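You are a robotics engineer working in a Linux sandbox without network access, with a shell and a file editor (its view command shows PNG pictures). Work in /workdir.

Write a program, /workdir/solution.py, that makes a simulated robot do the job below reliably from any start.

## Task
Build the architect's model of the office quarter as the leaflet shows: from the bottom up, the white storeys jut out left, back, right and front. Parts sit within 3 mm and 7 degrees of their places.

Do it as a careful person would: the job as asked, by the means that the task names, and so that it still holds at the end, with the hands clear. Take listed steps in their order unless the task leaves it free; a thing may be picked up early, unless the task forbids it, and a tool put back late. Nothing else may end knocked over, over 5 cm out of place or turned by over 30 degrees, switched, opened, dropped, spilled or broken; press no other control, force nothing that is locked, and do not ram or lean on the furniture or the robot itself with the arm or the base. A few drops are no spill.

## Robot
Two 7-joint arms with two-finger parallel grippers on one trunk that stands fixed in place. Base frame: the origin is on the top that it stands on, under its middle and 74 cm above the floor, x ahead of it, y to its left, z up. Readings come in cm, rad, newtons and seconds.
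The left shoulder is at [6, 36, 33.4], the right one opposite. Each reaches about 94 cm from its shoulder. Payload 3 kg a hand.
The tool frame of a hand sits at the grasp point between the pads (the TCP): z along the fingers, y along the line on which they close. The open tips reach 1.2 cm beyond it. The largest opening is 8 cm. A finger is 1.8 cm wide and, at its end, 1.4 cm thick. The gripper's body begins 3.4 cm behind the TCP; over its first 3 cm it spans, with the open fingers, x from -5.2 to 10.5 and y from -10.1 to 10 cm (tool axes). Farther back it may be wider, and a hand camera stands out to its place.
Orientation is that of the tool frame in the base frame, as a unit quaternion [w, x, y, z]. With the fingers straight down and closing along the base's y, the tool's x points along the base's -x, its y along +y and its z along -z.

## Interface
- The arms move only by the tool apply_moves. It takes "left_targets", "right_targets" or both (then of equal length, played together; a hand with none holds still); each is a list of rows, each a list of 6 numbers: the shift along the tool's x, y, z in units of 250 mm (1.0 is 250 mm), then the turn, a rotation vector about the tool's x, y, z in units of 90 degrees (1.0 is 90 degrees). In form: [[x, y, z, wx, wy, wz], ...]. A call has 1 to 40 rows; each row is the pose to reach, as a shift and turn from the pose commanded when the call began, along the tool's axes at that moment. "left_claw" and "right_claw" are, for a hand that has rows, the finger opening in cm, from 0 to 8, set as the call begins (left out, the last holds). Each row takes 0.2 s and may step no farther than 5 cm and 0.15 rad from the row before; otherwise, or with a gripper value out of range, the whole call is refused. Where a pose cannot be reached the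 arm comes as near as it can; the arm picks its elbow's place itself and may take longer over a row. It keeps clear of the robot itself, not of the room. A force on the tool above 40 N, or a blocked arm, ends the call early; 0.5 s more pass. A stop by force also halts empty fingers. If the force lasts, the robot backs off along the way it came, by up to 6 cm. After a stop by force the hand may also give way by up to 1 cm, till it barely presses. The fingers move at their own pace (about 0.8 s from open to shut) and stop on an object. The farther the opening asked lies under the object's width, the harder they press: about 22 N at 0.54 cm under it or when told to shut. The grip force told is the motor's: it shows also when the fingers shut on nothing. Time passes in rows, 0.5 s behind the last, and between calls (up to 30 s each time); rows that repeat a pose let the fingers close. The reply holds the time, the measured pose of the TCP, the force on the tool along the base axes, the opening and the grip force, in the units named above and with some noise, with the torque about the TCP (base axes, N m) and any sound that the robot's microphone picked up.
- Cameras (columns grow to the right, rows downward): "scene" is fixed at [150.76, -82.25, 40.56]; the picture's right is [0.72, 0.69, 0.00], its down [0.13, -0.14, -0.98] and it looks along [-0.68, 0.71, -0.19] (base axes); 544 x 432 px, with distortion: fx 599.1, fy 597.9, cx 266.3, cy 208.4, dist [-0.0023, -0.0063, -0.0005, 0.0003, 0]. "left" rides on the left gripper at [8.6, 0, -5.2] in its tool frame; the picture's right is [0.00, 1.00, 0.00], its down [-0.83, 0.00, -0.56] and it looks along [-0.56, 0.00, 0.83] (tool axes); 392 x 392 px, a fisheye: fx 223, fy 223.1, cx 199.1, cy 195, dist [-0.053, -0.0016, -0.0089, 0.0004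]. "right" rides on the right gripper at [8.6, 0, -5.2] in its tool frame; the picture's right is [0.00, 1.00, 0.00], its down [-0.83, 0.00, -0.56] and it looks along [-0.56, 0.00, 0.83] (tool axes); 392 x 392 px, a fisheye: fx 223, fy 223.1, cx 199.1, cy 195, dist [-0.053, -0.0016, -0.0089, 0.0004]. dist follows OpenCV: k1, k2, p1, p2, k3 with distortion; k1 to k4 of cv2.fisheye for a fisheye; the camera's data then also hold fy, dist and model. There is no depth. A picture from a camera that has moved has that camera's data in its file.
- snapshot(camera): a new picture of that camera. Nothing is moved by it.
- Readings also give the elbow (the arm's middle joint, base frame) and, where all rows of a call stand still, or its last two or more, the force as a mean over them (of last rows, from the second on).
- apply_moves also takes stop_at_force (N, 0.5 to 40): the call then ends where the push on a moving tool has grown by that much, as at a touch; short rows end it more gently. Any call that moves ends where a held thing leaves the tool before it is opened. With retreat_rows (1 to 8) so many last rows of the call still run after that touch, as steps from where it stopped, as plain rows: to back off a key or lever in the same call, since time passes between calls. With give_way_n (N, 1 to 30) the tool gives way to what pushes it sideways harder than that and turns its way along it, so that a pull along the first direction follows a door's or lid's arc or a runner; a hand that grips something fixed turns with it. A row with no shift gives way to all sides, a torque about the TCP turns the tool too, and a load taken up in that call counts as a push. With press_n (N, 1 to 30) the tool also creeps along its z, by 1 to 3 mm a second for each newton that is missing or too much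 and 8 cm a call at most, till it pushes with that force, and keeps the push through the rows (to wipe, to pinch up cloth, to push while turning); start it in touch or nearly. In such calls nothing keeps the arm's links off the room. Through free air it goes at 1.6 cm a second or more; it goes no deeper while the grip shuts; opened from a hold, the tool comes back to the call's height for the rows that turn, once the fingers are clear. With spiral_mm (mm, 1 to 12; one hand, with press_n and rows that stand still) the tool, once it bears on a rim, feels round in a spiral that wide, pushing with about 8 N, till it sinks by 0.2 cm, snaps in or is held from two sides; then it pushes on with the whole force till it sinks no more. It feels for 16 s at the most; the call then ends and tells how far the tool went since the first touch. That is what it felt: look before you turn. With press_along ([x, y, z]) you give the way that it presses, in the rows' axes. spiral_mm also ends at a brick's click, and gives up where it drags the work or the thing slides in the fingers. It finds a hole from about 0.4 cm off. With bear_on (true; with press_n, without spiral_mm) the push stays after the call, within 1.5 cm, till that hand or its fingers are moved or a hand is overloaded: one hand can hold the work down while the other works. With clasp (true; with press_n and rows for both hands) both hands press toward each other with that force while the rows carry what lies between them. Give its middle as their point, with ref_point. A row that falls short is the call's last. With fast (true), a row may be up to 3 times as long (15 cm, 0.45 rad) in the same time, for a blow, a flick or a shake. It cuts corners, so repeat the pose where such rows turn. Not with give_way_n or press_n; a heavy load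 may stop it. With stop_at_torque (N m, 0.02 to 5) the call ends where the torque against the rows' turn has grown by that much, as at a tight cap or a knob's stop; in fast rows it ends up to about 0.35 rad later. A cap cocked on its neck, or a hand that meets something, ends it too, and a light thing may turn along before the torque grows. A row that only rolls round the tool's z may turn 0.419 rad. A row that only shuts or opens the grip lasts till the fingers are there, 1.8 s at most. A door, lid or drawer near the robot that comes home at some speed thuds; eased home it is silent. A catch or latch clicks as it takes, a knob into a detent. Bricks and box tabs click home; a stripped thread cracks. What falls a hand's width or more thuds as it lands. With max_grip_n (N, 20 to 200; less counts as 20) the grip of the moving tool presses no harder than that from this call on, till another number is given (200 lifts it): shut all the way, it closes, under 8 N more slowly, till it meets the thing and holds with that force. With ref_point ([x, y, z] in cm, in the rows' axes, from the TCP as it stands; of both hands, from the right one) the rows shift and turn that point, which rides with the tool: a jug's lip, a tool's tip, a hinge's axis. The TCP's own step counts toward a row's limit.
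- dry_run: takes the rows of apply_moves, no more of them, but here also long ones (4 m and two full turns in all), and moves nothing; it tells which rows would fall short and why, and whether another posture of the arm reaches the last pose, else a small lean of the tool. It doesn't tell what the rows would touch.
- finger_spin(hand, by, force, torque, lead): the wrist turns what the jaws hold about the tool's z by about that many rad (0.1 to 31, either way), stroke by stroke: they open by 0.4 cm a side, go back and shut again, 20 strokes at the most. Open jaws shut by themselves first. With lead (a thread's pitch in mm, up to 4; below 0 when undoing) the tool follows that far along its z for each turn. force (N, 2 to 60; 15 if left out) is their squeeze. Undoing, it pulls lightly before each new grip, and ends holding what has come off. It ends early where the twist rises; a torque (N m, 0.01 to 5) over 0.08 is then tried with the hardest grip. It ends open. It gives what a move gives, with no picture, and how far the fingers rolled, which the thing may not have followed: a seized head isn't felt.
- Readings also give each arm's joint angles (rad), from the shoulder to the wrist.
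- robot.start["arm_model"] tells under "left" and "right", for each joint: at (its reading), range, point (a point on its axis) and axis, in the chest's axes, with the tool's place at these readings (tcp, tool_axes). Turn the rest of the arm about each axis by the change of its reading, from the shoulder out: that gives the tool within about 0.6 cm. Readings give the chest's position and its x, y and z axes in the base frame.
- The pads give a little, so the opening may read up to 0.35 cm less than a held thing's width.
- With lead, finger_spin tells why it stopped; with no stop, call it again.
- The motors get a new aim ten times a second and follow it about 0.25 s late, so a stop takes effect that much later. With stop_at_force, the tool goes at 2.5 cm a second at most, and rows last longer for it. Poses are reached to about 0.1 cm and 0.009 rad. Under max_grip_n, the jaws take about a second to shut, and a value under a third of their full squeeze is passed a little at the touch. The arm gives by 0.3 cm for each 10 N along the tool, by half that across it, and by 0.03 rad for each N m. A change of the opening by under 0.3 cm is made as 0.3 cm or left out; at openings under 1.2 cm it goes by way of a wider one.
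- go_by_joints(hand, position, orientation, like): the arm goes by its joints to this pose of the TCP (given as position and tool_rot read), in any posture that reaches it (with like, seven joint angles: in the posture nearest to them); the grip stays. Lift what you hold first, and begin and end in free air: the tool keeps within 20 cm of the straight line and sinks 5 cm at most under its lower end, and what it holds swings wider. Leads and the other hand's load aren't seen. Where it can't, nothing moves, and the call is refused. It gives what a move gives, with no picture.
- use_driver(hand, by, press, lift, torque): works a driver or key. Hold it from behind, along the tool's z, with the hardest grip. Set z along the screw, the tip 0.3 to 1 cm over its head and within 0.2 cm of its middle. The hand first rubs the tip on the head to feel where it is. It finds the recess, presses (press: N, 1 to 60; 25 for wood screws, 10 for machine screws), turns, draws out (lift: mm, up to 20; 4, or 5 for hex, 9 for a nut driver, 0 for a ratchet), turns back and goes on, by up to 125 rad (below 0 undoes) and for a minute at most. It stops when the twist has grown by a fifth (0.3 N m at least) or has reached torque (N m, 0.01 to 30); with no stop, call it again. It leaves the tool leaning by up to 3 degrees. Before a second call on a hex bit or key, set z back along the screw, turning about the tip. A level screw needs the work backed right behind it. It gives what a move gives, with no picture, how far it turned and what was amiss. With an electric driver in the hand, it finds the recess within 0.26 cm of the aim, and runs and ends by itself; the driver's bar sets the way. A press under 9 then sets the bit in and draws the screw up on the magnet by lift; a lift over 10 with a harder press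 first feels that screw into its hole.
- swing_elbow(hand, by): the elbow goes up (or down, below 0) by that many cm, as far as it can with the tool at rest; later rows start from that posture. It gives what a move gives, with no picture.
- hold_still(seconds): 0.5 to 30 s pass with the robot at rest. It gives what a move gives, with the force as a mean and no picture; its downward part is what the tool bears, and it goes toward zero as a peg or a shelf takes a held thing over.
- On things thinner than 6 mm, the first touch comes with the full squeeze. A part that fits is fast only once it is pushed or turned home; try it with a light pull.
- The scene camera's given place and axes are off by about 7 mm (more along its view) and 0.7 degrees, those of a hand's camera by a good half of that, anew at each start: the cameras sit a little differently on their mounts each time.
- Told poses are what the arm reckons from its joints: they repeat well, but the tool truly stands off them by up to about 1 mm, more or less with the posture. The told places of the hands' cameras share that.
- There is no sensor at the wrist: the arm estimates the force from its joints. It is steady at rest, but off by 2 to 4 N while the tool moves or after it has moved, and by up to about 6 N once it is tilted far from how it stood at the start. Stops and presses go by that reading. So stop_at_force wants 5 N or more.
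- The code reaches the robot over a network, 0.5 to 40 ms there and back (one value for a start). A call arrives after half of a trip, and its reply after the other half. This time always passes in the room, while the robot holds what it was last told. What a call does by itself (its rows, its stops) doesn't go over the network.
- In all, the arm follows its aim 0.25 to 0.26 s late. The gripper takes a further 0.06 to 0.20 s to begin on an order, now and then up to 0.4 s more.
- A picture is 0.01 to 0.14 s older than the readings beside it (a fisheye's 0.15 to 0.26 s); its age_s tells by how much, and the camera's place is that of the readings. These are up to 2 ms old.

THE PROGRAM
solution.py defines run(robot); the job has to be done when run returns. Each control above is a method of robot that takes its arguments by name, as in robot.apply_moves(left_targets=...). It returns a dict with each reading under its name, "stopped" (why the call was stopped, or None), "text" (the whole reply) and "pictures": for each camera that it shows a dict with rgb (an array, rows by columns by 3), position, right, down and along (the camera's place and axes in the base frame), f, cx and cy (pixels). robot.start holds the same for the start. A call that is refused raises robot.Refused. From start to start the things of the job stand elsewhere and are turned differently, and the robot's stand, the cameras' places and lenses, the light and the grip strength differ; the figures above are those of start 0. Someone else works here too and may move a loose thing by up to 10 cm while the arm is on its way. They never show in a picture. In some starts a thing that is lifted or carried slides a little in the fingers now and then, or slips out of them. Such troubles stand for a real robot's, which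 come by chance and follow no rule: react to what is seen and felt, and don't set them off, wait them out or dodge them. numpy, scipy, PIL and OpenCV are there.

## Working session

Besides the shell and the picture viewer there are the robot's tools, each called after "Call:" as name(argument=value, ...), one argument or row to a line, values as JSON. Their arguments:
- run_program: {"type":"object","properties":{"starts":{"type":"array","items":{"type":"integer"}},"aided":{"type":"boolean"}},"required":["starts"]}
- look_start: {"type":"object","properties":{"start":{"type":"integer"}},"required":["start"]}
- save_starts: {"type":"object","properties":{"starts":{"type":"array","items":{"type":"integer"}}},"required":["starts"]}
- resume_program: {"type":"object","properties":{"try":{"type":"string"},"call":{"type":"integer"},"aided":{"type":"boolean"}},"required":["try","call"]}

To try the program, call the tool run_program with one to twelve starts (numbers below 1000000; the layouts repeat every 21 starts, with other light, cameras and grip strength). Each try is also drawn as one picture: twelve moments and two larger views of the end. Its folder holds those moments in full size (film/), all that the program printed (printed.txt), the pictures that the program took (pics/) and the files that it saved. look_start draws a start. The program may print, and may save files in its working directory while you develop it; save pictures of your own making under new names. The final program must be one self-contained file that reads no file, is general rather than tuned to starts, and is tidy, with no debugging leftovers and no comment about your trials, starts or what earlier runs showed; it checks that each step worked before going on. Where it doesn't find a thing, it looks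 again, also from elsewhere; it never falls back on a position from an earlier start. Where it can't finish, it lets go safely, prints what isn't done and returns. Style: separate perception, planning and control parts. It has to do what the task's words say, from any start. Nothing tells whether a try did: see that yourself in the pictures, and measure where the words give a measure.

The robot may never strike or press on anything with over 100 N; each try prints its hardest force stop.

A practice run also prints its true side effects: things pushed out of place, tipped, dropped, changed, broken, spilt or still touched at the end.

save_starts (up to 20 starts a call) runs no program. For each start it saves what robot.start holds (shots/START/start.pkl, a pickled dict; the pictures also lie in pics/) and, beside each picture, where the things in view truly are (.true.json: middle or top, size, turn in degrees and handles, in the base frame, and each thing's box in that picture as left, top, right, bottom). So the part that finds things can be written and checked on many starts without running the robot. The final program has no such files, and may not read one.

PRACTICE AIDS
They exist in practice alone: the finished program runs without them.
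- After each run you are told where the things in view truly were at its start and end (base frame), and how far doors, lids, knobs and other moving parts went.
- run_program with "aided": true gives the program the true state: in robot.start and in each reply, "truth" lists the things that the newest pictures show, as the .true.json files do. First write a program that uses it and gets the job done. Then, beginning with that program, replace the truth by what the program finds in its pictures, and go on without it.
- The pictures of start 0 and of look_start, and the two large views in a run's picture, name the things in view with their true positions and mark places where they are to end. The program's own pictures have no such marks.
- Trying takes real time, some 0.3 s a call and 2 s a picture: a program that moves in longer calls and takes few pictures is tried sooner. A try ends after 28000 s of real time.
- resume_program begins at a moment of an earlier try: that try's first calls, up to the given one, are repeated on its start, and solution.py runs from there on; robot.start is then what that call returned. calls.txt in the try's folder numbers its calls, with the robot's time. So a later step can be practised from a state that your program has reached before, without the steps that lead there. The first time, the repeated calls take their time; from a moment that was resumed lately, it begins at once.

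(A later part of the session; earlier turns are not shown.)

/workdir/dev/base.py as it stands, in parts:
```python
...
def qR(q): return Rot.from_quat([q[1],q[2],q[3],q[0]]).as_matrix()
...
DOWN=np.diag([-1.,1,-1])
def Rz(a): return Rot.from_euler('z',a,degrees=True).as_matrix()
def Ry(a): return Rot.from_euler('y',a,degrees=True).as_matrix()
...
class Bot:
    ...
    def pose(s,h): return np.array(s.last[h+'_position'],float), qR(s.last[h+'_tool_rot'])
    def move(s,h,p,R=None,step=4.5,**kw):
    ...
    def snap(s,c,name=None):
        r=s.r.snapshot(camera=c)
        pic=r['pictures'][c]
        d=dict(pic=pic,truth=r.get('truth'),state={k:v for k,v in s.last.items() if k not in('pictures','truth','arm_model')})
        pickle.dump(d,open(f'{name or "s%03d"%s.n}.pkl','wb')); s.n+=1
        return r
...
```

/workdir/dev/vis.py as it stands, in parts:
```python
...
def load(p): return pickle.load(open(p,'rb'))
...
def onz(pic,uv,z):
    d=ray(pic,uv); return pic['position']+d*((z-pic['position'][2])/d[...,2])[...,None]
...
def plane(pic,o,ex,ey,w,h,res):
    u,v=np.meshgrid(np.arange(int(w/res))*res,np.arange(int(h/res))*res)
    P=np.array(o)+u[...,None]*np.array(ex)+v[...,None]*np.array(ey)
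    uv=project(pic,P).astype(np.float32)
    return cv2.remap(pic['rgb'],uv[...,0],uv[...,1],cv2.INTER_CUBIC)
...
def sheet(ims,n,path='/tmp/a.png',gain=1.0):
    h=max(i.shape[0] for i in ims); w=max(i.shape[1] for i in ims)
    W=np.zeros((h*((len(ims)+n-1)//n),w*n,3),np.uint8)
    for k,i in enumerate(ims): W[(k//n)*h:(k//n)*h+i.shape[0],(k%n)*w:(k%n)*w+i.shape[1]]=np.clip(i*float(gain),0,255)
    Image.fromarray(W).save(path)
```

View /tmp/a.png

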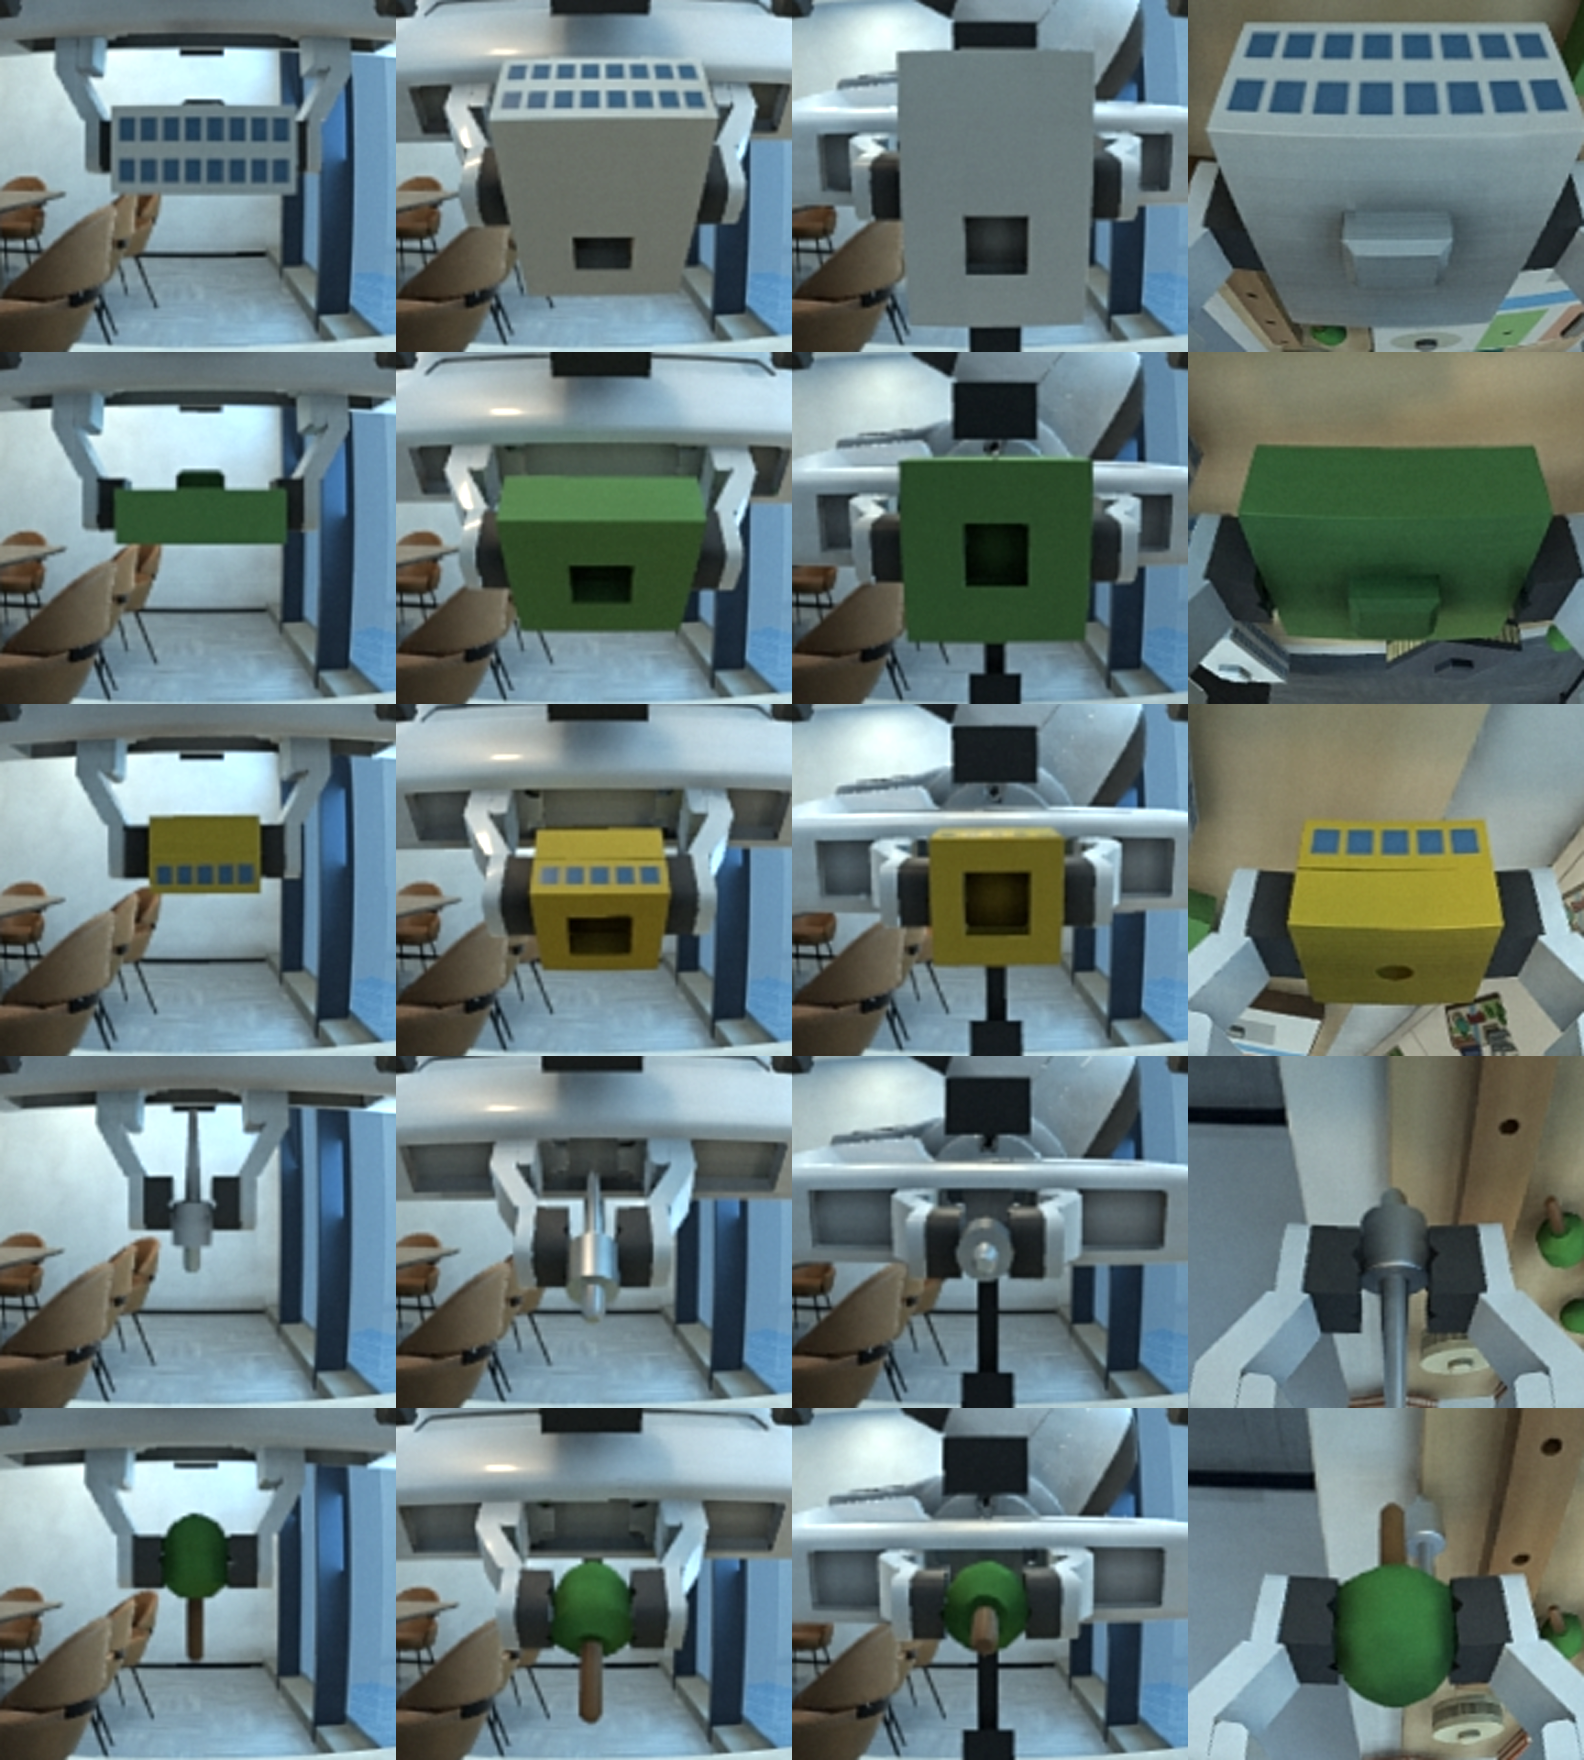

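View /tmp/b.png

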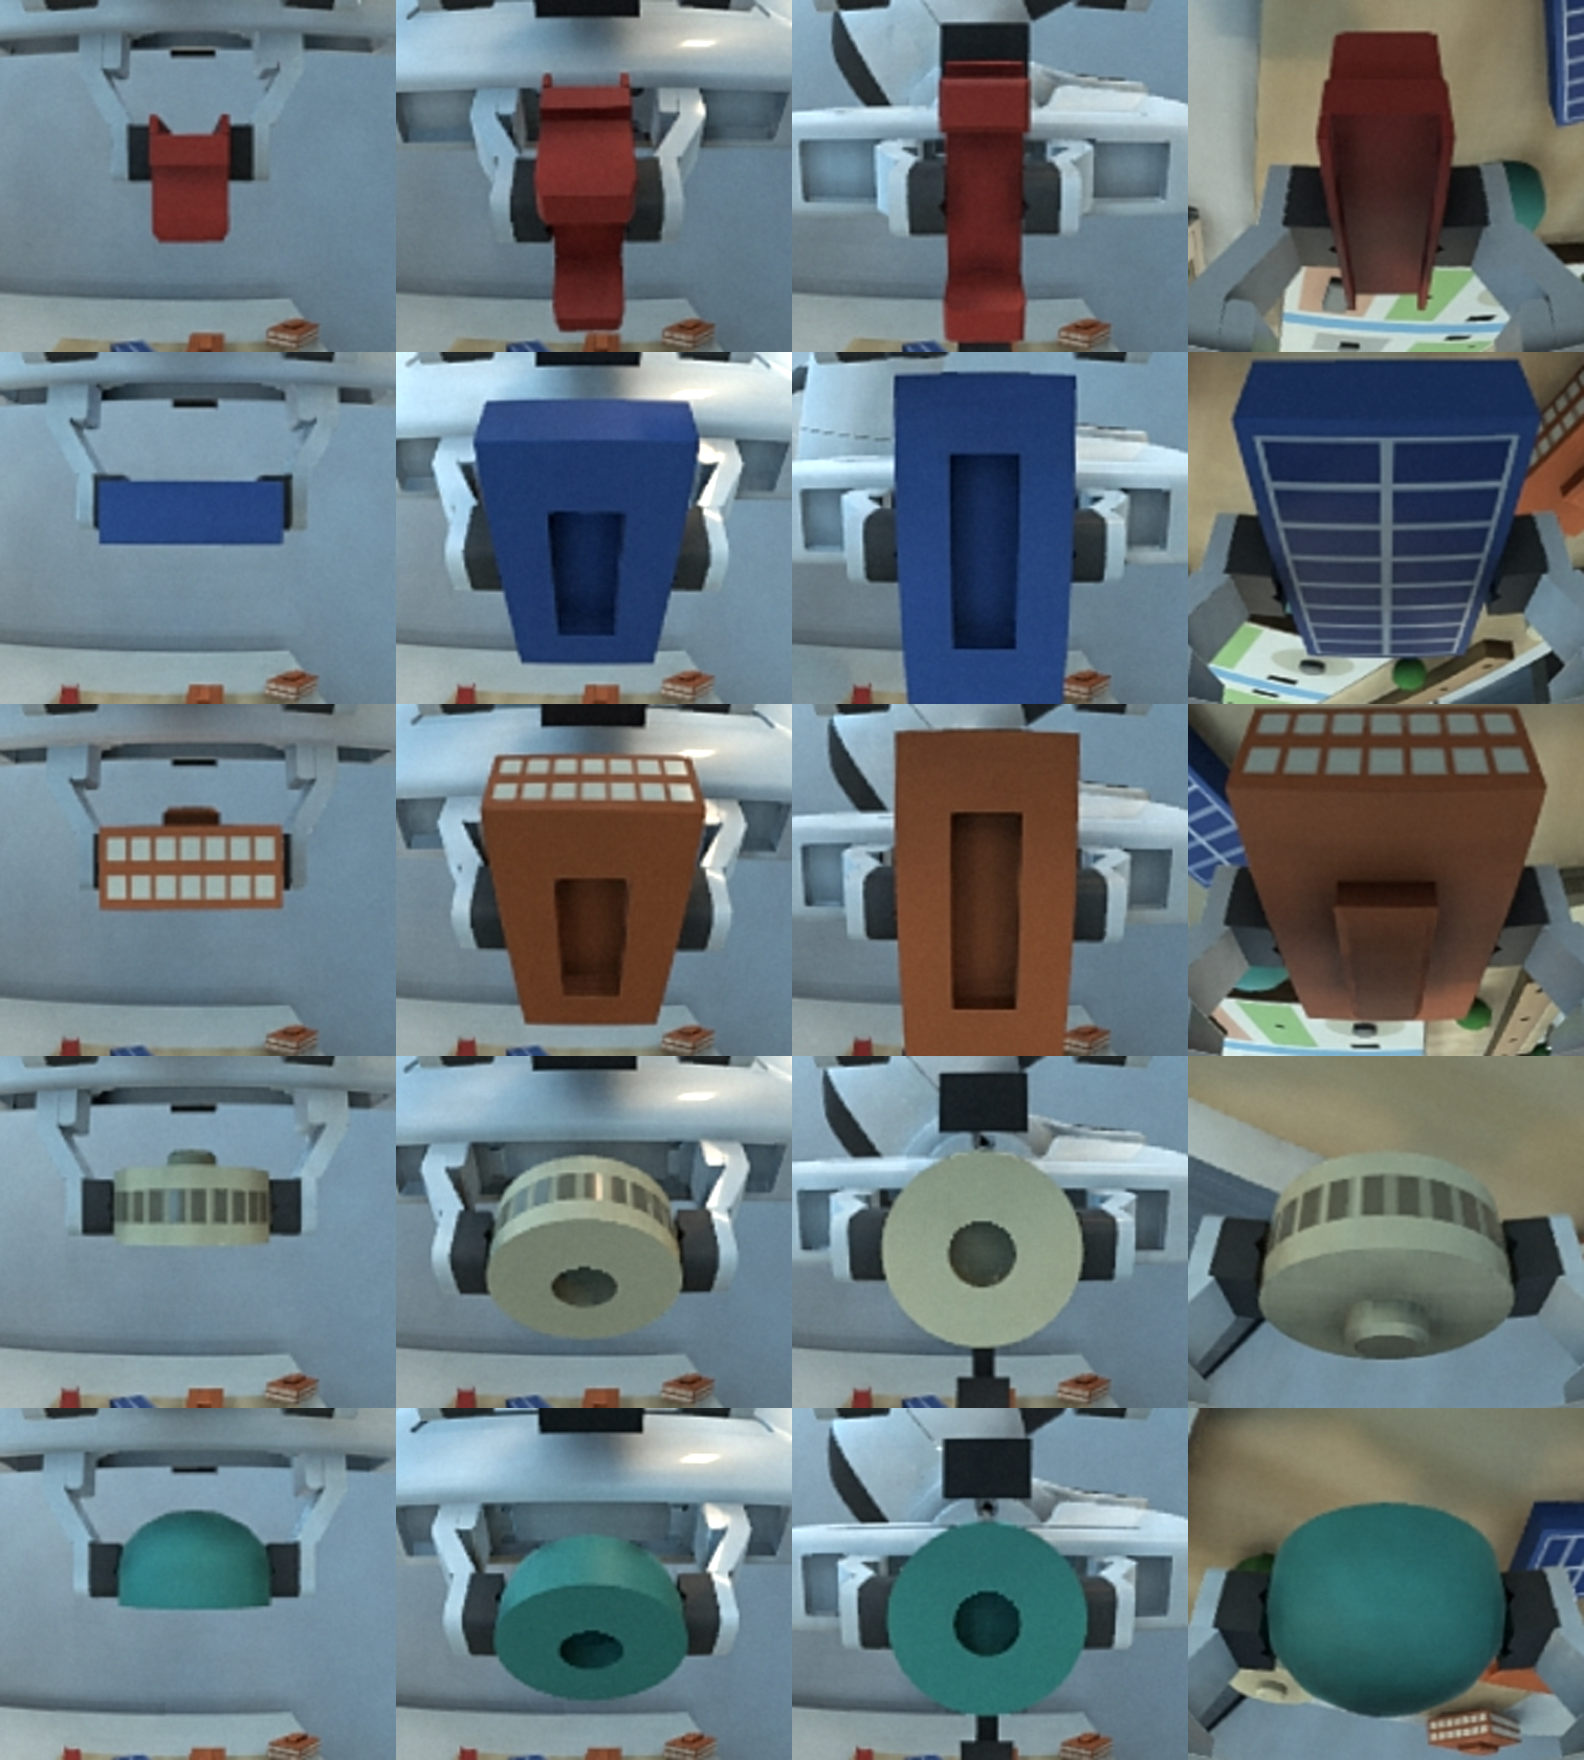

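```bash
cd /workdir
python3 -c "
import sys; sys.path.insert(0,'dev')
from vis import *
from base import *
np.set_printoptions(precision=3,suppress=True)
for f in sorted(glob.glob('runs/007_start39/*.pkl'))[::5]+sorted(glob.glob('runs/006_start19/*.pkl'))[:6]:
    d=load(f); p=d['pic']; st=d['state']
    h=min(('left','right'),key=lambda h:abs(np.linalg.norm(p['position']-st[h+'_position'])-10.05))
    R=qR(st[h+'_tool_rot']); print(f[-22:],h,R.T@(p['position']-st[h+'_position']),R.T@p['along'],R.T@p['right'],p['age_s'],p['f'],p['cx'])
"
```

```text
007_start39/dome_0.pkl right [ 8.574  0.06  -5.232] [-0.563 -0.002  0.826] [-0.001  1.     0.002] 0.238 223.0 199.1
_start39/dome_open.pkl left [ 8.699  0.158 -5.204] [-0.562 -0.001  0.827] [-0.002  1.     0.   ] 0.161 223.0 199.1
39/footbridge_held.pkl left [ 8.747 -0.136 -5.208] [-0.562  0.001  0.827] [-0.001  1.    -0.001] 0.183 223.0 199.1
tting storey_above.pkl right [ 8.618  0.059 -5.258] [-0.562  0.001  0.827] [ 0.001  1.    -0.   ] 0.213 223.0 199.1
t39/lobby block_80.pkl left [ 8.666 -0.14  -5.247] [-0.563 -0.     0.827] [-0.  1.  0.] 0.156 223.0 199.1
rt39/model tree_45.pkl left [ 8.692 -0.144 -5.219] [-0.562  0.     0.827] [ 0.  1. -0.] 0.173 223.0 199.1
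rt39/roof garden_0.pkl left [ 8.69  -0.158 -5.277] [-0.561  0.001  0.828] [ 0.001  1.    -0.   ] 0.151 223.0 199.1
9/roof garden_open.pkl right [ 8.695  0.034 -5.265] [-0.561 -0.001  0.827] [-0.002  1.    -0.   ] 0.214 223.0 199.1
39/round hall_held.pkl left [ 8.734  0.138 -5.214] [-0.561 -0.001  0.828] [-0.001  1.     0.   ] 0.156 223.0 199.1
9/solar roof_above.pkl left [ 8.771 -0.094 -5.197] [-0.562  0.001  0.827] [-0.     1.    -0.001] 0.164 223.0 199.1
7_start39/spire_80.pkl left [ 8.687 -0.127 -5.259] [-0.563 -0.002  0.827] [-0.001  1.     0.001] 0.177 223.0 199.1
art39/tower top_45.pkl left [ 8.659 -0.141 -5.27 ] [-0.561 -0.002  0.828] [-0.001  1.     0.001] 0.182 223.0 199.1
art39/wing floor_0.pkl right [ 8.581  0.056 -5.226] [-0.562 -0.001  0.827] [-0.001  1.     0.   ] 0.215 223.0 199.1
39/wing floor_open.pkl left [ 8.693 -0.105 -5.207] [-0.561 -0.002  0.828] [-0.001  1.     0.002] 0.173 223.0 199.1
s/006_start19/s000.pkl left [ 8.62   0.128 -5.189] [-0.561 -0.001  0.828] [0.    1.    0.001] 0.173 223.0 199.1
s/006_start19/s001.pkl left [ 8.63   0.128 -5.188] [-0.561  0.     0.828] [-0.     1.    -0.001] 0.189 223.0 199.1
s/006_start19/s002.pkl right [ 8.609  0.001 -5.277] [-0.562 -0.     0.827] [-0.  1.  0.] 0.193 223.0 199.1
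s/006_start19/s003.pkl left [ 8.666  0.128 -5.188] [-0.561  0.     0.828] [-0.  1. -0.] 0.191 223.0 199.1
s/006_start19/s004.pkl right [ 8.594 -0.    -5.257] [-0.563 -0.001  0.826] [-0.001  1.     0.   ] 0.206 223.0 199.1
s/006_start19/s005.pkl left [ 8.672  0.128 -5.197] [-0.561  0.     0.828] [-0.  1. -0.] 0.181 223.0 199.1
```

```bash
cd /workdir; python3 -c "
import sys; sys.path.insert(0,'dev')
from vis import *
np.set_printoptions(precision=1,suppress=True)
s=load('shots/0/start.pkl')['pictures']['scene']
print(onz(s,np.array([[400,207],[262,201],[52,344],[0,331.]]),0))
s=load('shots/2/start.pkl')['pictures']['scene']
print(onz(s,(np.array([[1321,157],[1100,131.]])*2176/1932-[1088,0]),0))
p=load('runs/003_start0/s000.pkl')['pic']
p=load('shots/0/start.pkl')['pictures']['right']
print(onz(p,np.array([[123,146],[270,141.]]),0))
"
cat dev/base.py > solution.py; cat >> solution.py <<'EOF'
def run(robot):
    b=Bot(robot); t0=time.time()
    PARK={'left':[30,52,40],'right':[30,-42,38]}
    def view(h,cam,yaw,tilt,name):
        R=Rz(yaw)@Ry(tilt)@DOWN
        p=np.array(cam,float)-R@[8.6,0,-5.2]
        R0=b.pose(h)[1]; y0=np.degrees(np.arctan2(-R0[0,1],R0[1,1]))
        if abs(yaw-y0)>100: b.move(h,(p+b.pose(h)[0])/2,Rz((yaw+y0)/2)@Ry(tilt)@DOWN)
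        r=b.move(h,p,R); b.last=robot.hold_still(seconds=.5)
        if r['stopped'] or np.linalg.norm(p-r[h+'_position'])>.3: print(name,r['stopped'],r[h+'_position'])
        b.snap(h,name)
    b.move('right',[45,-40,36]); b.move('right',PARK['right'])
    for h,s in (('left',1),('right',-1)):
        if s<0: b.move(h,[50,-25,38])
        view(h,[50,12+s*10,42],0,22,h+'_over')
        for k,(yaw,dx,dy,tilt) in enumerate(((0,-5,0,10),(-90,0,6,10),(-170,8,0,10),(80,0,-6,10))):
            if k==3: b.move(h,[52,12,24],Rz(-s*90)@DOWN); b.move(h,[52,12,24],DOWN)
            view(h,[49+dx,12+dy*s,24],yaw*s,tilt,h+'_cal%d'%k)
        k=0
        for j,y in enumerate((12,28,44) if s>0 else (-4,-20)):
            for x in (40,54,68)[::1 if j%2==0 else -1]:
                view(h,[x,y,23],0,22,h+'_grid%d'%k); k+=1
        b.move(h,[50,s*42,36],DOWN); b.move(h,PARK[h])
    print(time.time()-t0)
EOF
```

```text
[[ 38.3 106.    0. ]
 [ -6.5  80.3   0. ]
 [ 61.3 -39.6   0. ]
 [ 49.6 -43.2   0. ]]
[[75.2 65.3  0. ]
 [-3.5 62.3  0. ]]
[[ 73.6 -48.7   0. ]
 [ 72.8 -24.4   0. ]]
```

Call:
run_program(
  starts=[0,7,8,10,15,16],
  aided=true,
)

```text
start 0: the program ran to its end; ended at 101 s after 86 calls; force stops 0; side effects: none; picture: runs/008_start0/film.png
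truly, at the start (base frame, cm): site plinth middle [49.0, 12.8, 2.2], turned 90.0 degrees; lobby block middle [65.9, -5.8, 2.4], turned 25.0 degrees; jutting storey middle [65.5, -18.4, 2.5], turned 90.0 degrees; jutting storey middle [57.3, -16.1, 2.5], turned -7.0 degrees; jutting storey middle [57.0, -7.1, 2.5], turned 90.0 degrees; jutting storey middle [49.2, -18.4, 2.5], turned 93.0 degrees; roof garden middle [48.7, -7.2, 2.1], turned 82.0 degrees; tower top middle [36.8, -15.0, 1.9], turned -68.0 degrees; spire middle [69.9, 3.8, 2.8], turned -36.0 degrees; wing floor middle [67.2, 45.2, 2.3], turned -16.0 degrees; wing floor middle [57.0, 47.2, 2.3], turned 115.0 degrees; solar roof middle [49.0, 43.3, 1.7], turned 95.0 degrees; round hall middle [65.8, 33.5, 2.4], turned 160.0 degrees; dome middle [57.1, 30.5, 2.4], turned 161.0 degrees; footbridge middle [42.2, 39.7, 2.6], turned 76.0 degrees; model tree middle [55.5, -24.6, 2.5], turned -163.0 degrees
truly, at the end (base frame, cm): site plinth middle [49.0, 12.8, 2.2], turned 90.0 degrees; lobby block middle [65.9, -5.8, 2.4], turned 25.0 degrees; jutting storey middle [65.5, -18.4, 2.5], turned 90.0 degrees; jutting storey middle [57.3, -16.1, 2.5], turned -7.0 degrees; jutting storey middle [57.0, -7.1, 2.5], turned 90.0 degrees; jutting storey middle [49.2, -18.4, 2.5], turned 93.0 degrees; roof garden middle [48.7, -7.2, 2.1], turned 82.0 degrees; tower top middle [36.8, -15.0, 1.9], turned -68.0 degrees; spire middle [69.9, 3.8, 2.8], turned -36.0 degrees; wing floor middle [67.2, 45.2, 2.3], turned -16.0 degrees; wing floor middle [57.0, 47.2, 2.3], turned 115.0 degrees; solar roof middle [49.0, 43.3, 1.7], turned 95.0 degrees; round hall middle [65.8, 33.5, 2.4], turned 160.0 degrees; dome middle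 [57.1, 30.5, 2.4], turned 161.0 degrees; footbridge middle [42.2, 39.7, 2.6], turned 76.0 degrees; model tree middle [55.5, -24.6, 2.5], turned -163.0 degrees
right_grid2 None [71.66, -3.96, 15.0]
211.41911554336548

start 7: the program ran to its end; ended at 103 s after 86 calls; force stops 0; side effects: none; picture: runs/008_start7/film.png
truly, at the start (base frame, cm): site plinth middle [49.0, 12.8, 2.2], turned 90.0 degrees; lobby block middle [65.3, -7.2, 2.4], turned 95.0 degrees; jutting storey middle [65.5, -18.4, 2.5], turned 90.0 degrees; jutting storey middle [57.5, -18.5, 2.5], turned -90.0 degrees; jutting storey middle [57.0, -7.1, 2.5], turned 90.0 degrees; jutting storey middle [48.9, -22.2, 2.5], turned -124.0 degrees; roof garden middle [47.6, -12.7, 2.1], turned 133.0 degrees; tower top middle [33.7, -14.7, 1.2], turned 12.0 degrees; spire middle [71.9, 7.3, 0.6], turned -103.0 degrees; wing floor middle [65.5, 43.3, 2.3], turned 93.0 degrees; wing floor middle [57.3, 43.3, 2.3], turned 86.0 degrees; solar roof middle [48.0, 49.7, 1.7], turned -117.0 degrees; round hall middle [70.5, 25.5, 2.1], turned 120.0 degrees; dome middle [70.6, 12.7, 2.1], turned 174.0 degrees; footbridge middle [39.6, 35.7, 2.6], turned -18.0 degrees; model tree middle [68.0, 17.3, 2.3], turned 132.0 degrees
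truly, at the end (base frame, cm): site plinth middle [49.0, 12.8, 2.2], turned 90.0 degrees; lobby block middle [65.3, -7.2, 2.4], turned 95.0 degrees; jutting storey middle [65.5, -18.4, 2.5], turned 90.0 degrees; jutting storey middle [57.5, -18.5, 2.5], turned -90.0 degrees; jutting storey middle [57.0, -7.1, 2.5], turned 90.0 degrees; jutting storey middle [48.9, -22.2, 2.5], turned -124.0 degrees; roof garden middle [47.6, -12.7, 2.1], turned 133.0 degrees; tower top middle [33.7, -14.7, 1.2], turned 12.0 degrees; spire middle [71.9, 7.3, 0.6], turned -103.0 degrees; wing floor middle [65.5, 43.3, 2.3], turned 93.0 degrees; wing floor middle [57.3, 43.3, 2.3], turned 86.0 degrees; solar roof middle [48.0, 49.7, 1.7], turned -117.0 degrees; round hall middle [70.5, 25.5, 2.1], turned 120.0 degrees; dome middle [70.6, 12.7, 2.1], turned 174.0 degrees; footbridge middle [39.6, 35.7, 2.6], turned -18.0 degrees; model tree middle [68.0, 17.3, 2.3], turned 132.0 degrees
right_grid2 None [71.67, -4.06, 14.94]
232.73045015335083

start 8: the program ran to its end; ended at 102 s after 86 calls; force stops 0; side effects: none; picture: runs/008_start8/film.png
truly, at the start (base frame, cm): site plinth middle [44.1, 18.5, 2.2], turned 91.0 degrees; lobby block middle [64.5, 4.0, 2.4], turned 168.0 degrees; jutting storey middle [61.1, -12.4, 2.5], turned 91.0 degrees; jutting storey middle [53.1, -12.6, 2.5], turned -89.0 degrees; jutting storey middle [52.5, -1.2, 2.5], turned 91.0 degrees; jutting storey middle [43.7, -15.1, 2.5], turned -10.0 degrees; roof garden middle [44.2, -1.5, 2.1], turned 83.0 degrees; tower top middle [35.0, -16.6, 2.1], turned 73.0 degrees; spire middle [60.6, 48.6, 3.7], turned 169.0 degrees; wing floor middle [58.3, 55.5, 2.3], turned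 -93.0 degrees; wing floor middle [51.9, 49.1, 2.3], turned 87.0 degrees; solar roof middle [43.6, 49.0, 1.7], turned 96.0 degrees; round hall middle [60.3, 43.1, 2.4], turned 33.0 degrees; dome middle [47.9, 38.0, 2.4], turned -2.0 degrees; footbridge middle [29.2, 37.0, 1.0], turned 89.0 degrees; model tree middle [57.0, 12.5, 2.1], turned 173.0 degrees
truly, at the end (base frame, cm): site plinth middle [44.1, 18.5, 2.2], turned 91.0 degrees; lobby block middle [64.5, 4.0, 2.4], turned 168.0 degrees; jutting storey middle [61.1, -12.4, 2.5], turned 91.0 degrees; jutting storey middle [53.1, -12.6, 2.5], turned -89.0 degrees; jutting storey middle [52.5, -1.2, 2.5], turned 91.0 degrees; jutting storey middle [43.7, -15.1, 2.5], turned -10.0 degrees; roof garden middle [44.2, -1.5, 2.1], turned 83.0 degrees; tower top middle [35.0, -16.6, 2.1], turned 73.0 degrees; spire middle [60.6, 48.6, 3.7], turned 169.0 degrees; wing floor middle [58.3, 55.5, 2.3], turned -93.0 degrees; wing floor middle [51.9, 49.1, 2.3], turned 87.0 degrees; solar roof middle [43.6, 49.0, 1.7], turned 96.0 degrees; round hall middle [60.3, 43.1, 2.4], turned 33.0 degrees; dome middle [47.9, 38.0, 2.4], turned -2.0 degrees; footbridge middle [29.2, 37.0, 1.0], turned 89.0 degrees; model tree middle [57.0, 12.5, 2.1], turned 173.0 degrees
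right_grid2 None [71.68, -4.07, 14.93]
222.2601854801178

start 10: the program ran to its end; ended at 103 s after 86 calls; force stops 0; side effects: none; picture: runs/008_start10/film.png
truly, at the start (base frame, cm): site plinth middle [47.6, 9.3, 2.2], turned -3.0 degrees; lobby block middle [69.4, -7.4, 2.4], turned -115.0 degrees; jutting storey middle [65.5, -18.3, 2.5], turned 90.0 degrees; jutting storey middle [57.5, -18.4, 2.5], turned -90.0 degrees; jutting storey middle [58.6, -7.4, 2.5], turned 96.0 degrees; jutting storey middle [49.2, -18.2, 2.5], turned 93.0 degrees; roof garden middle [48.7, -7.0, 2.1], turned 82.0 degrees; tower top middle [36.3, -10.9, 1.8], turned 139.0 degrees; spire middle [61.1, 2.7, 2.2], turned 55.0 degrees; wing floor middle [66.3, 41.3, 2.3], turned -161.0 degrees; wing floor middle [57.6, 43.4, 2.3], turned 86.0 degrees; solar roof middle [47.4, 45.9, 1.7], turned -163.0 degrees; round hall middle [65.2, 32.4, 2.4], turned 90.0 degrees; dome middle [51.7, 27.9, 2.4], turned 124.0 degrees; footbridge middle [39.2, 30.2, 2.6], turned -44.0 degrees; model tree middle [68.2, -0.4, 2.0], turned 131.0 degrees
truly, at the end (base frame, cm): site plinth middle [47.6, 9.3, 2.2], turned -3.0 degrees; lobby block middle [69.4, -7.4, 2.4], turned -115.0 degrees; jutting storey middle [65.5, -18.3, 2.5], turned 90.0 degrees; jutting storey middle [57.5, -18.4, 2.5], turned -90.0 degrees; jutting storey middle [58.6, -7.4, 2.5], turned 96.0 degrees; jutting storey middle [49.2, -18.2, 2.5], turned 93.0 degrees; roof garden middle [48.7, -7.0, 2.1], turned 82.0 degrees; tower top middle [36.3, -10.9, 1.8], turned 139.0 degrees; spire middle [61.1, 2.7, 2.2], turned 55.0 degrees; wing floor middle [66.3, 41.3, 2.3], turned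 -161.0 degrees; wing floor middle [57.6, 43.4, 2.3], turned 86.0 degrees; solar roof middle [47.4, 45.9, 1.7], turned -163.0 degrees; round hall middle [65.2, 32.4, 2.4], turned 90.0 degrees; dome middle [51.7, 27.9, 2.4], turned 124.0 degrees; footbridge middle [39.2, 30.2, 2.6], turned -44.0 degrees; model tree middle [68.2, -0.4, 2.0], turned 131.0 degrees
right_grid2 None [71.68, -3.96, 14.97]
230.30633068084717

start 15: the program ran to its end; ended at 106 s after 86 calls; force stops 0; side effects: none; picture: runs/008_start15/film.png
truly, at the start (base frame, cm): site plinth middle [51.4, 9.2, 2.2], turned -91.0 degrees; lobby block middle [67.4, -9.2, 2.4], turned 103.0 degrees; jutting storey middle [67.1, -20.2, 2.5], turned 93.0 degrees; jutting storey middle [59.2, -20.8, 2.5], turned -87.0 degrees; jutting storey middle [58.0, -9.4, 2.5], turned 93.0 degrees; jutting storey middle [50.9, -21.2, 2.5], turned 96.0 degrees; roof garden middle [49.7, -10.0, 2.1], turned 85.0 degrees; tower top middle [39.5, -16.9, 2.1], turned -18.0 degrees; spire middle [74.1, 21.7, 0.7], turned 92.0 degrees; wing floor middle [66.8, 41.8, 2.3], turned -47.0 degrees; wing floor middle [55.2, 40.9, 2.3], turned 89.0 degrees; solar roof middle [49.0, 43.9, 1.7], turned 92.0 degrees; round hall middle [66.8, 30.8, 2.4], turned -7.0 degrees; dome middle [51.5, 27.1, 2.4], turned -84.0 degrees; footbridge middle [41.4, 44.3, 2.6], turned 103.0 degrees; model tree middle [68.2, -2.5, 2.1], turned 166.0 degrees
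truly, at the end (base frame, cm): site plinth middle [51.4, 9.2, 2.2], turned -91.0 degrees; lobby block middle [67.4, -9.2, 2.4], turned 103.0 degrees; jutting storey middle [67.1, -20.2, 2.5], turned 93.0 degrees; jutting storey middle [59.2, -20.8, 2.5], turned -87.0 degrees; jutting storey middle [58.0, -9.4, 2.5], turned 93.0 degrees; jutting storey middle [50.9, -21.2, 2.5], turned 96.0 degrees; roof garden middle [49.7, -10.0, 2.1], turned 85.0 degrees; tower top middle [39.5, -16.9, 2.1], turned -18.0 degrees; spire middle [74.1, 21.7, 0.7], turned 92.0 degrees; wing floor middle [66.8, 41.8, 2.3], turned -47.0 degrees; wing floor middle [55.2, 40.9, 2.3], turned 89.0 degrees; solar roof middle [49.0, 43.9, 1.7], turned 92.0 degrees; round hall middle [66.8, 30.8, 2.4], turned -7.0 degrees; dome middle [51.5, 27.1, 2.4], turned -84.0 degrees; footbridge middle [41.4, 44.3, 2.6], turned 103.0 degrees; model tree middle [68.2, -2.5, 2.1], turned 166.0 degrees
right_grid2 None [71.67, -3.98, 14.98]
230.0117838382721

start 16: the program ran to its end; ended at 105 s after 86 calls; force stops 0; side effects: none; picture: runs/008_start16/film.png
truly, at the start (base frame, cm): site plinth middle [48.3, 15.4, 2.2], turned 90.0 degrees; lobby block middle [69.4, 2.5, 2.2], turned -89.0 degrees; jutting storey middle [66.3, -14.6, 2.5], turned -23.0 degrees; jutting storey middle [56.8, -15.9, 2.5], turned -90.0 degrees; jutting storey middle [56.3, -4.5, 2.5], turned 90.0 degrees; jutting storey middle [48.5, -15.8, 2.5], turned 93.0 degrees; roof garden middle [48.0, -4.6, 2.1], turned 82.0 degrees; tower top middle [39.9, -22.3, 1.9], turned 114.0 degrees; spire middle [60.1, 13.2, 2.1], turned -107.0 degrees; wing floor middle [67.0, 49.9, 2.3], turned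 -14.0 degrees; wing floor middle [56.7, 45.9, 2.3], turned 86.0 degrees; solar roof middle [48.4, 45.9, 1.7], turned 95.0 degrees; round hall middle [64.4, 34.9, 2.4], turned 90.0 degrees; dome middle [49.6, 35.7, 2.4], turned -79.0 degrees; footbridge middle [42.7, 38.0, 2.6], turned 96.0 degrees; model tree middle [62.3, 4.1, 2.3], turned -134.0 degrees
truly, at the end (base frame, cm): site plinth middle [48.3, 15.4, 2.2], turned 90.0 degrees; lobby block middle [69.4, 2.5, 2.2], turned -89.0 degrees; jutting storey middle [66.3, -14.6, 2.5], turned -23.0 degrees; jutting storey middle [56.8, -15.9, 2.5], turned -90.0 degrees; jutting storey middle [56.3, -4.5, 2.5], turned 90.0 degrees; jutting storey middle [48.5, -15.8, 2.5], turned 93.0 degrees; roof garden middle [48.0, -4.6, 2.1], turned 82.0 degrees; tower top middle [39.9, -22.3, 1.9], turned 114.0 degrees; spire middle [60.1, 13.2, 2.1], turned -107.0 degrees; wing floor middle [67.0, 49.9, 2.3], turned -14.0 degrees; wing floor middle [56.7, 45.9, 2.3], turned 86.0 degrees; solar roof middle [48.4, 45.9, 1.7], turned 95.0 degrees; round hall middle [64.4, 34.9, 2.4], turned 90.0 degrees; dome middle [49.6, 35.7, 2.4], turned -79.0 degrees; footbridge middle [42.7, 38.0, 2.6], turned 96.0 degrees; model tree middle [62.3, 4.1, 2.3], turned -134.0 degrees
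right_grid2 None [71.64, -3.95, 14.99]
224.29560208320618
```

```bash
cd /workdir
python3 -c "
import sys; sys.path.insert(0,'dev')
from vis import *
N=['left_over','left_cal0','left_cal1','left_cal2','left_grid0','left_grid1','left_grid2','left_grid4','left_grid8','right_over','right_cal1','right_cal3','right_grid0','right_grid1','right_grid2','right_grid4']
sheet([load(f'runs/008_start8/{n}.pkl')['pic']['rgb'] for n in N],4)
"
```

```text
(no output)
```

View /tmp/a.png

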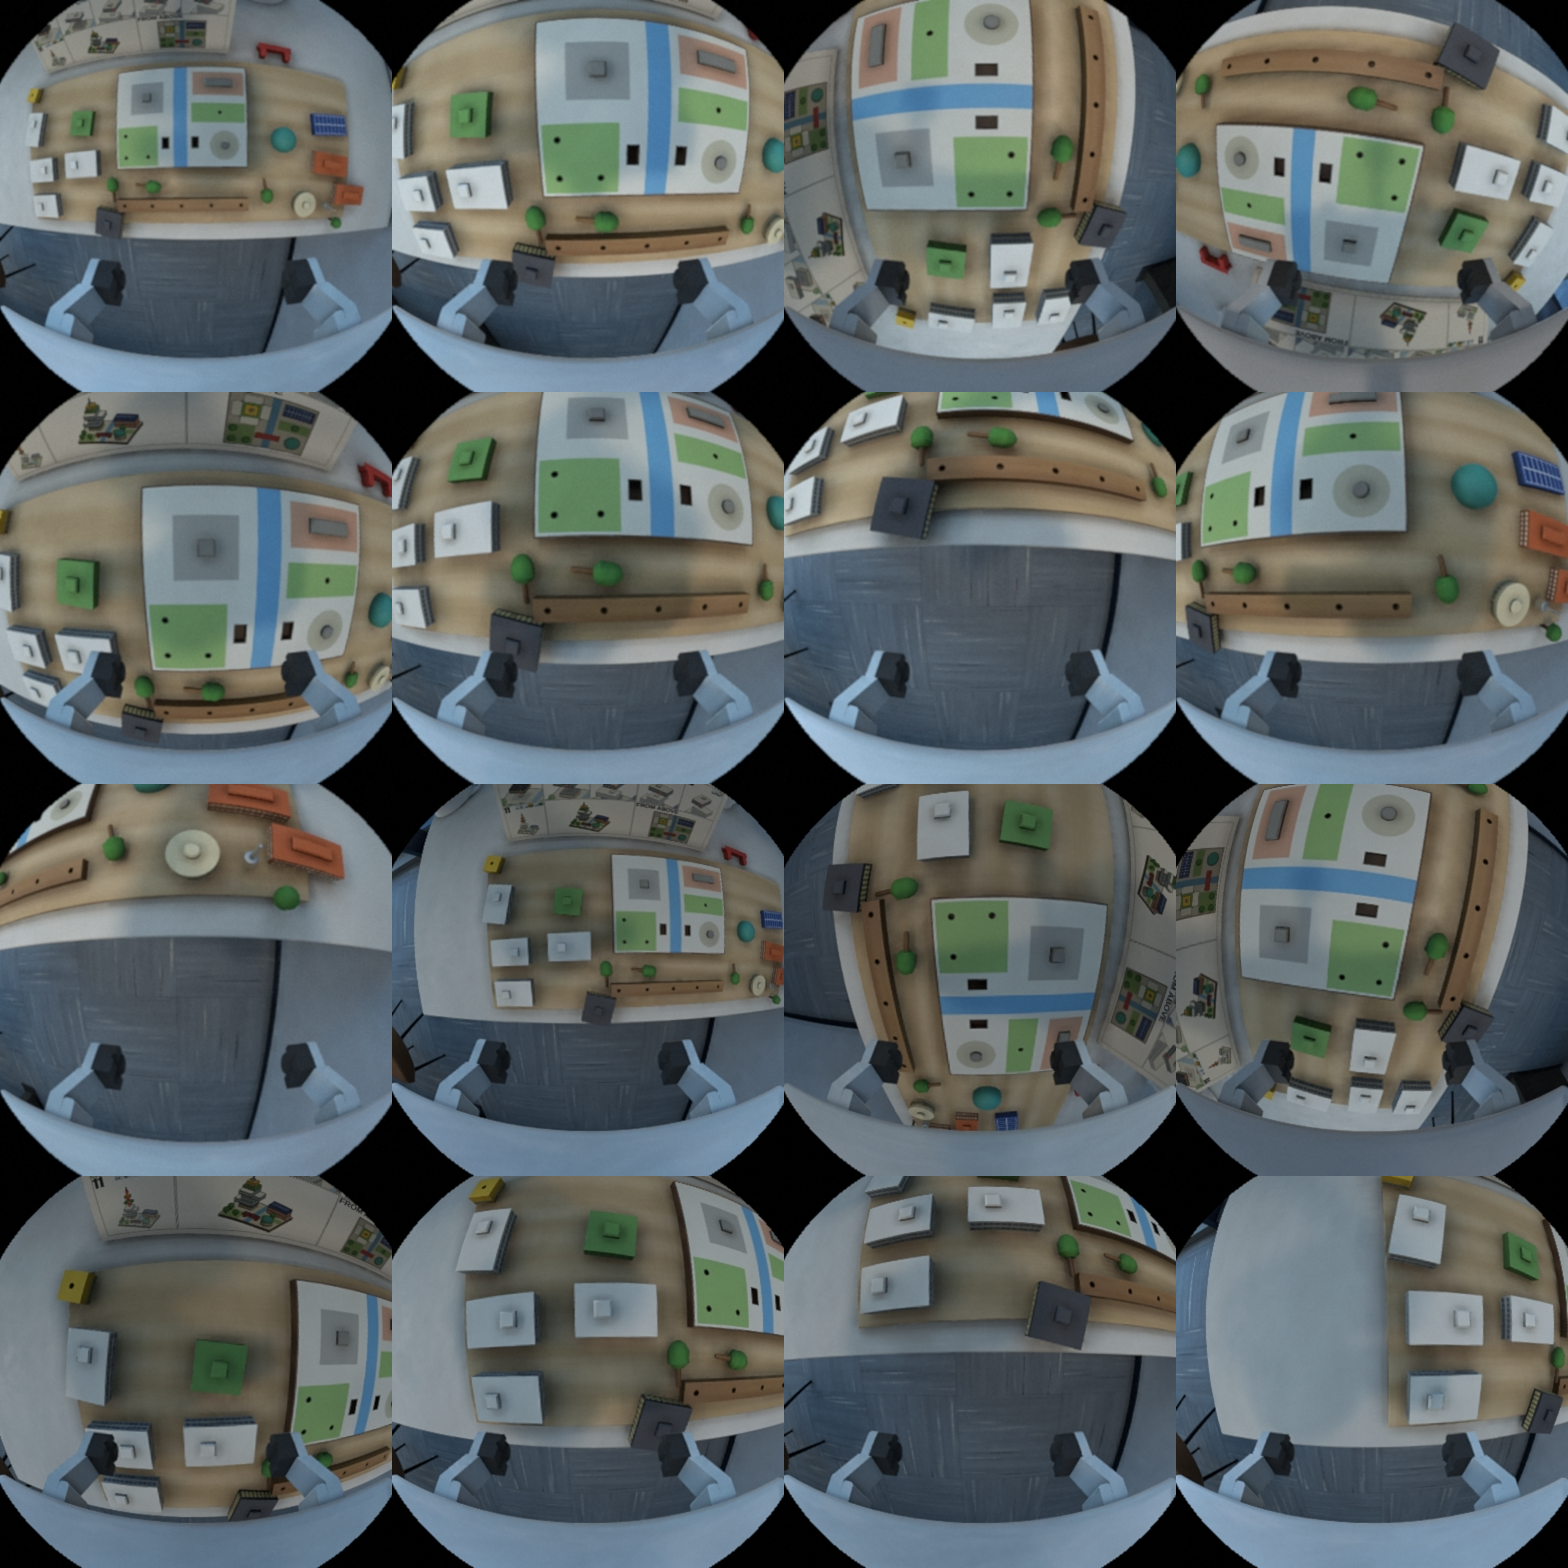

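```bash
cd /workdir; python3 -c "
import sys; sys.path.insert(0,'dev')
from vis import *
p=load('runs/008_start0/left_cal0.pkl')['pic']
res=0.02
im=plane(p,[49-11,12.8-13,2.7],[0,1,0],[1,0,0],26,22,res)
im=np.clip(im*1.3,0,255).astype(np.uint8)
for i in range(-12,13):
    x=int((i+13)/res); cv2.line(im,(x,0),(x,25),(255,0,0),1); cv2.putText(im,str(i),(x+2,12),0,.4,(255,255,0))
for i in range(-10,11):
    y=int((11-i)/res); cv2.line(im,(0,y),(25,y),(255,0,0),1); cv2.putText(im,str(i),(2,y-2),0,.4,(255,255,0))
sheet([im],1)
"
```

```text
(no output)
```

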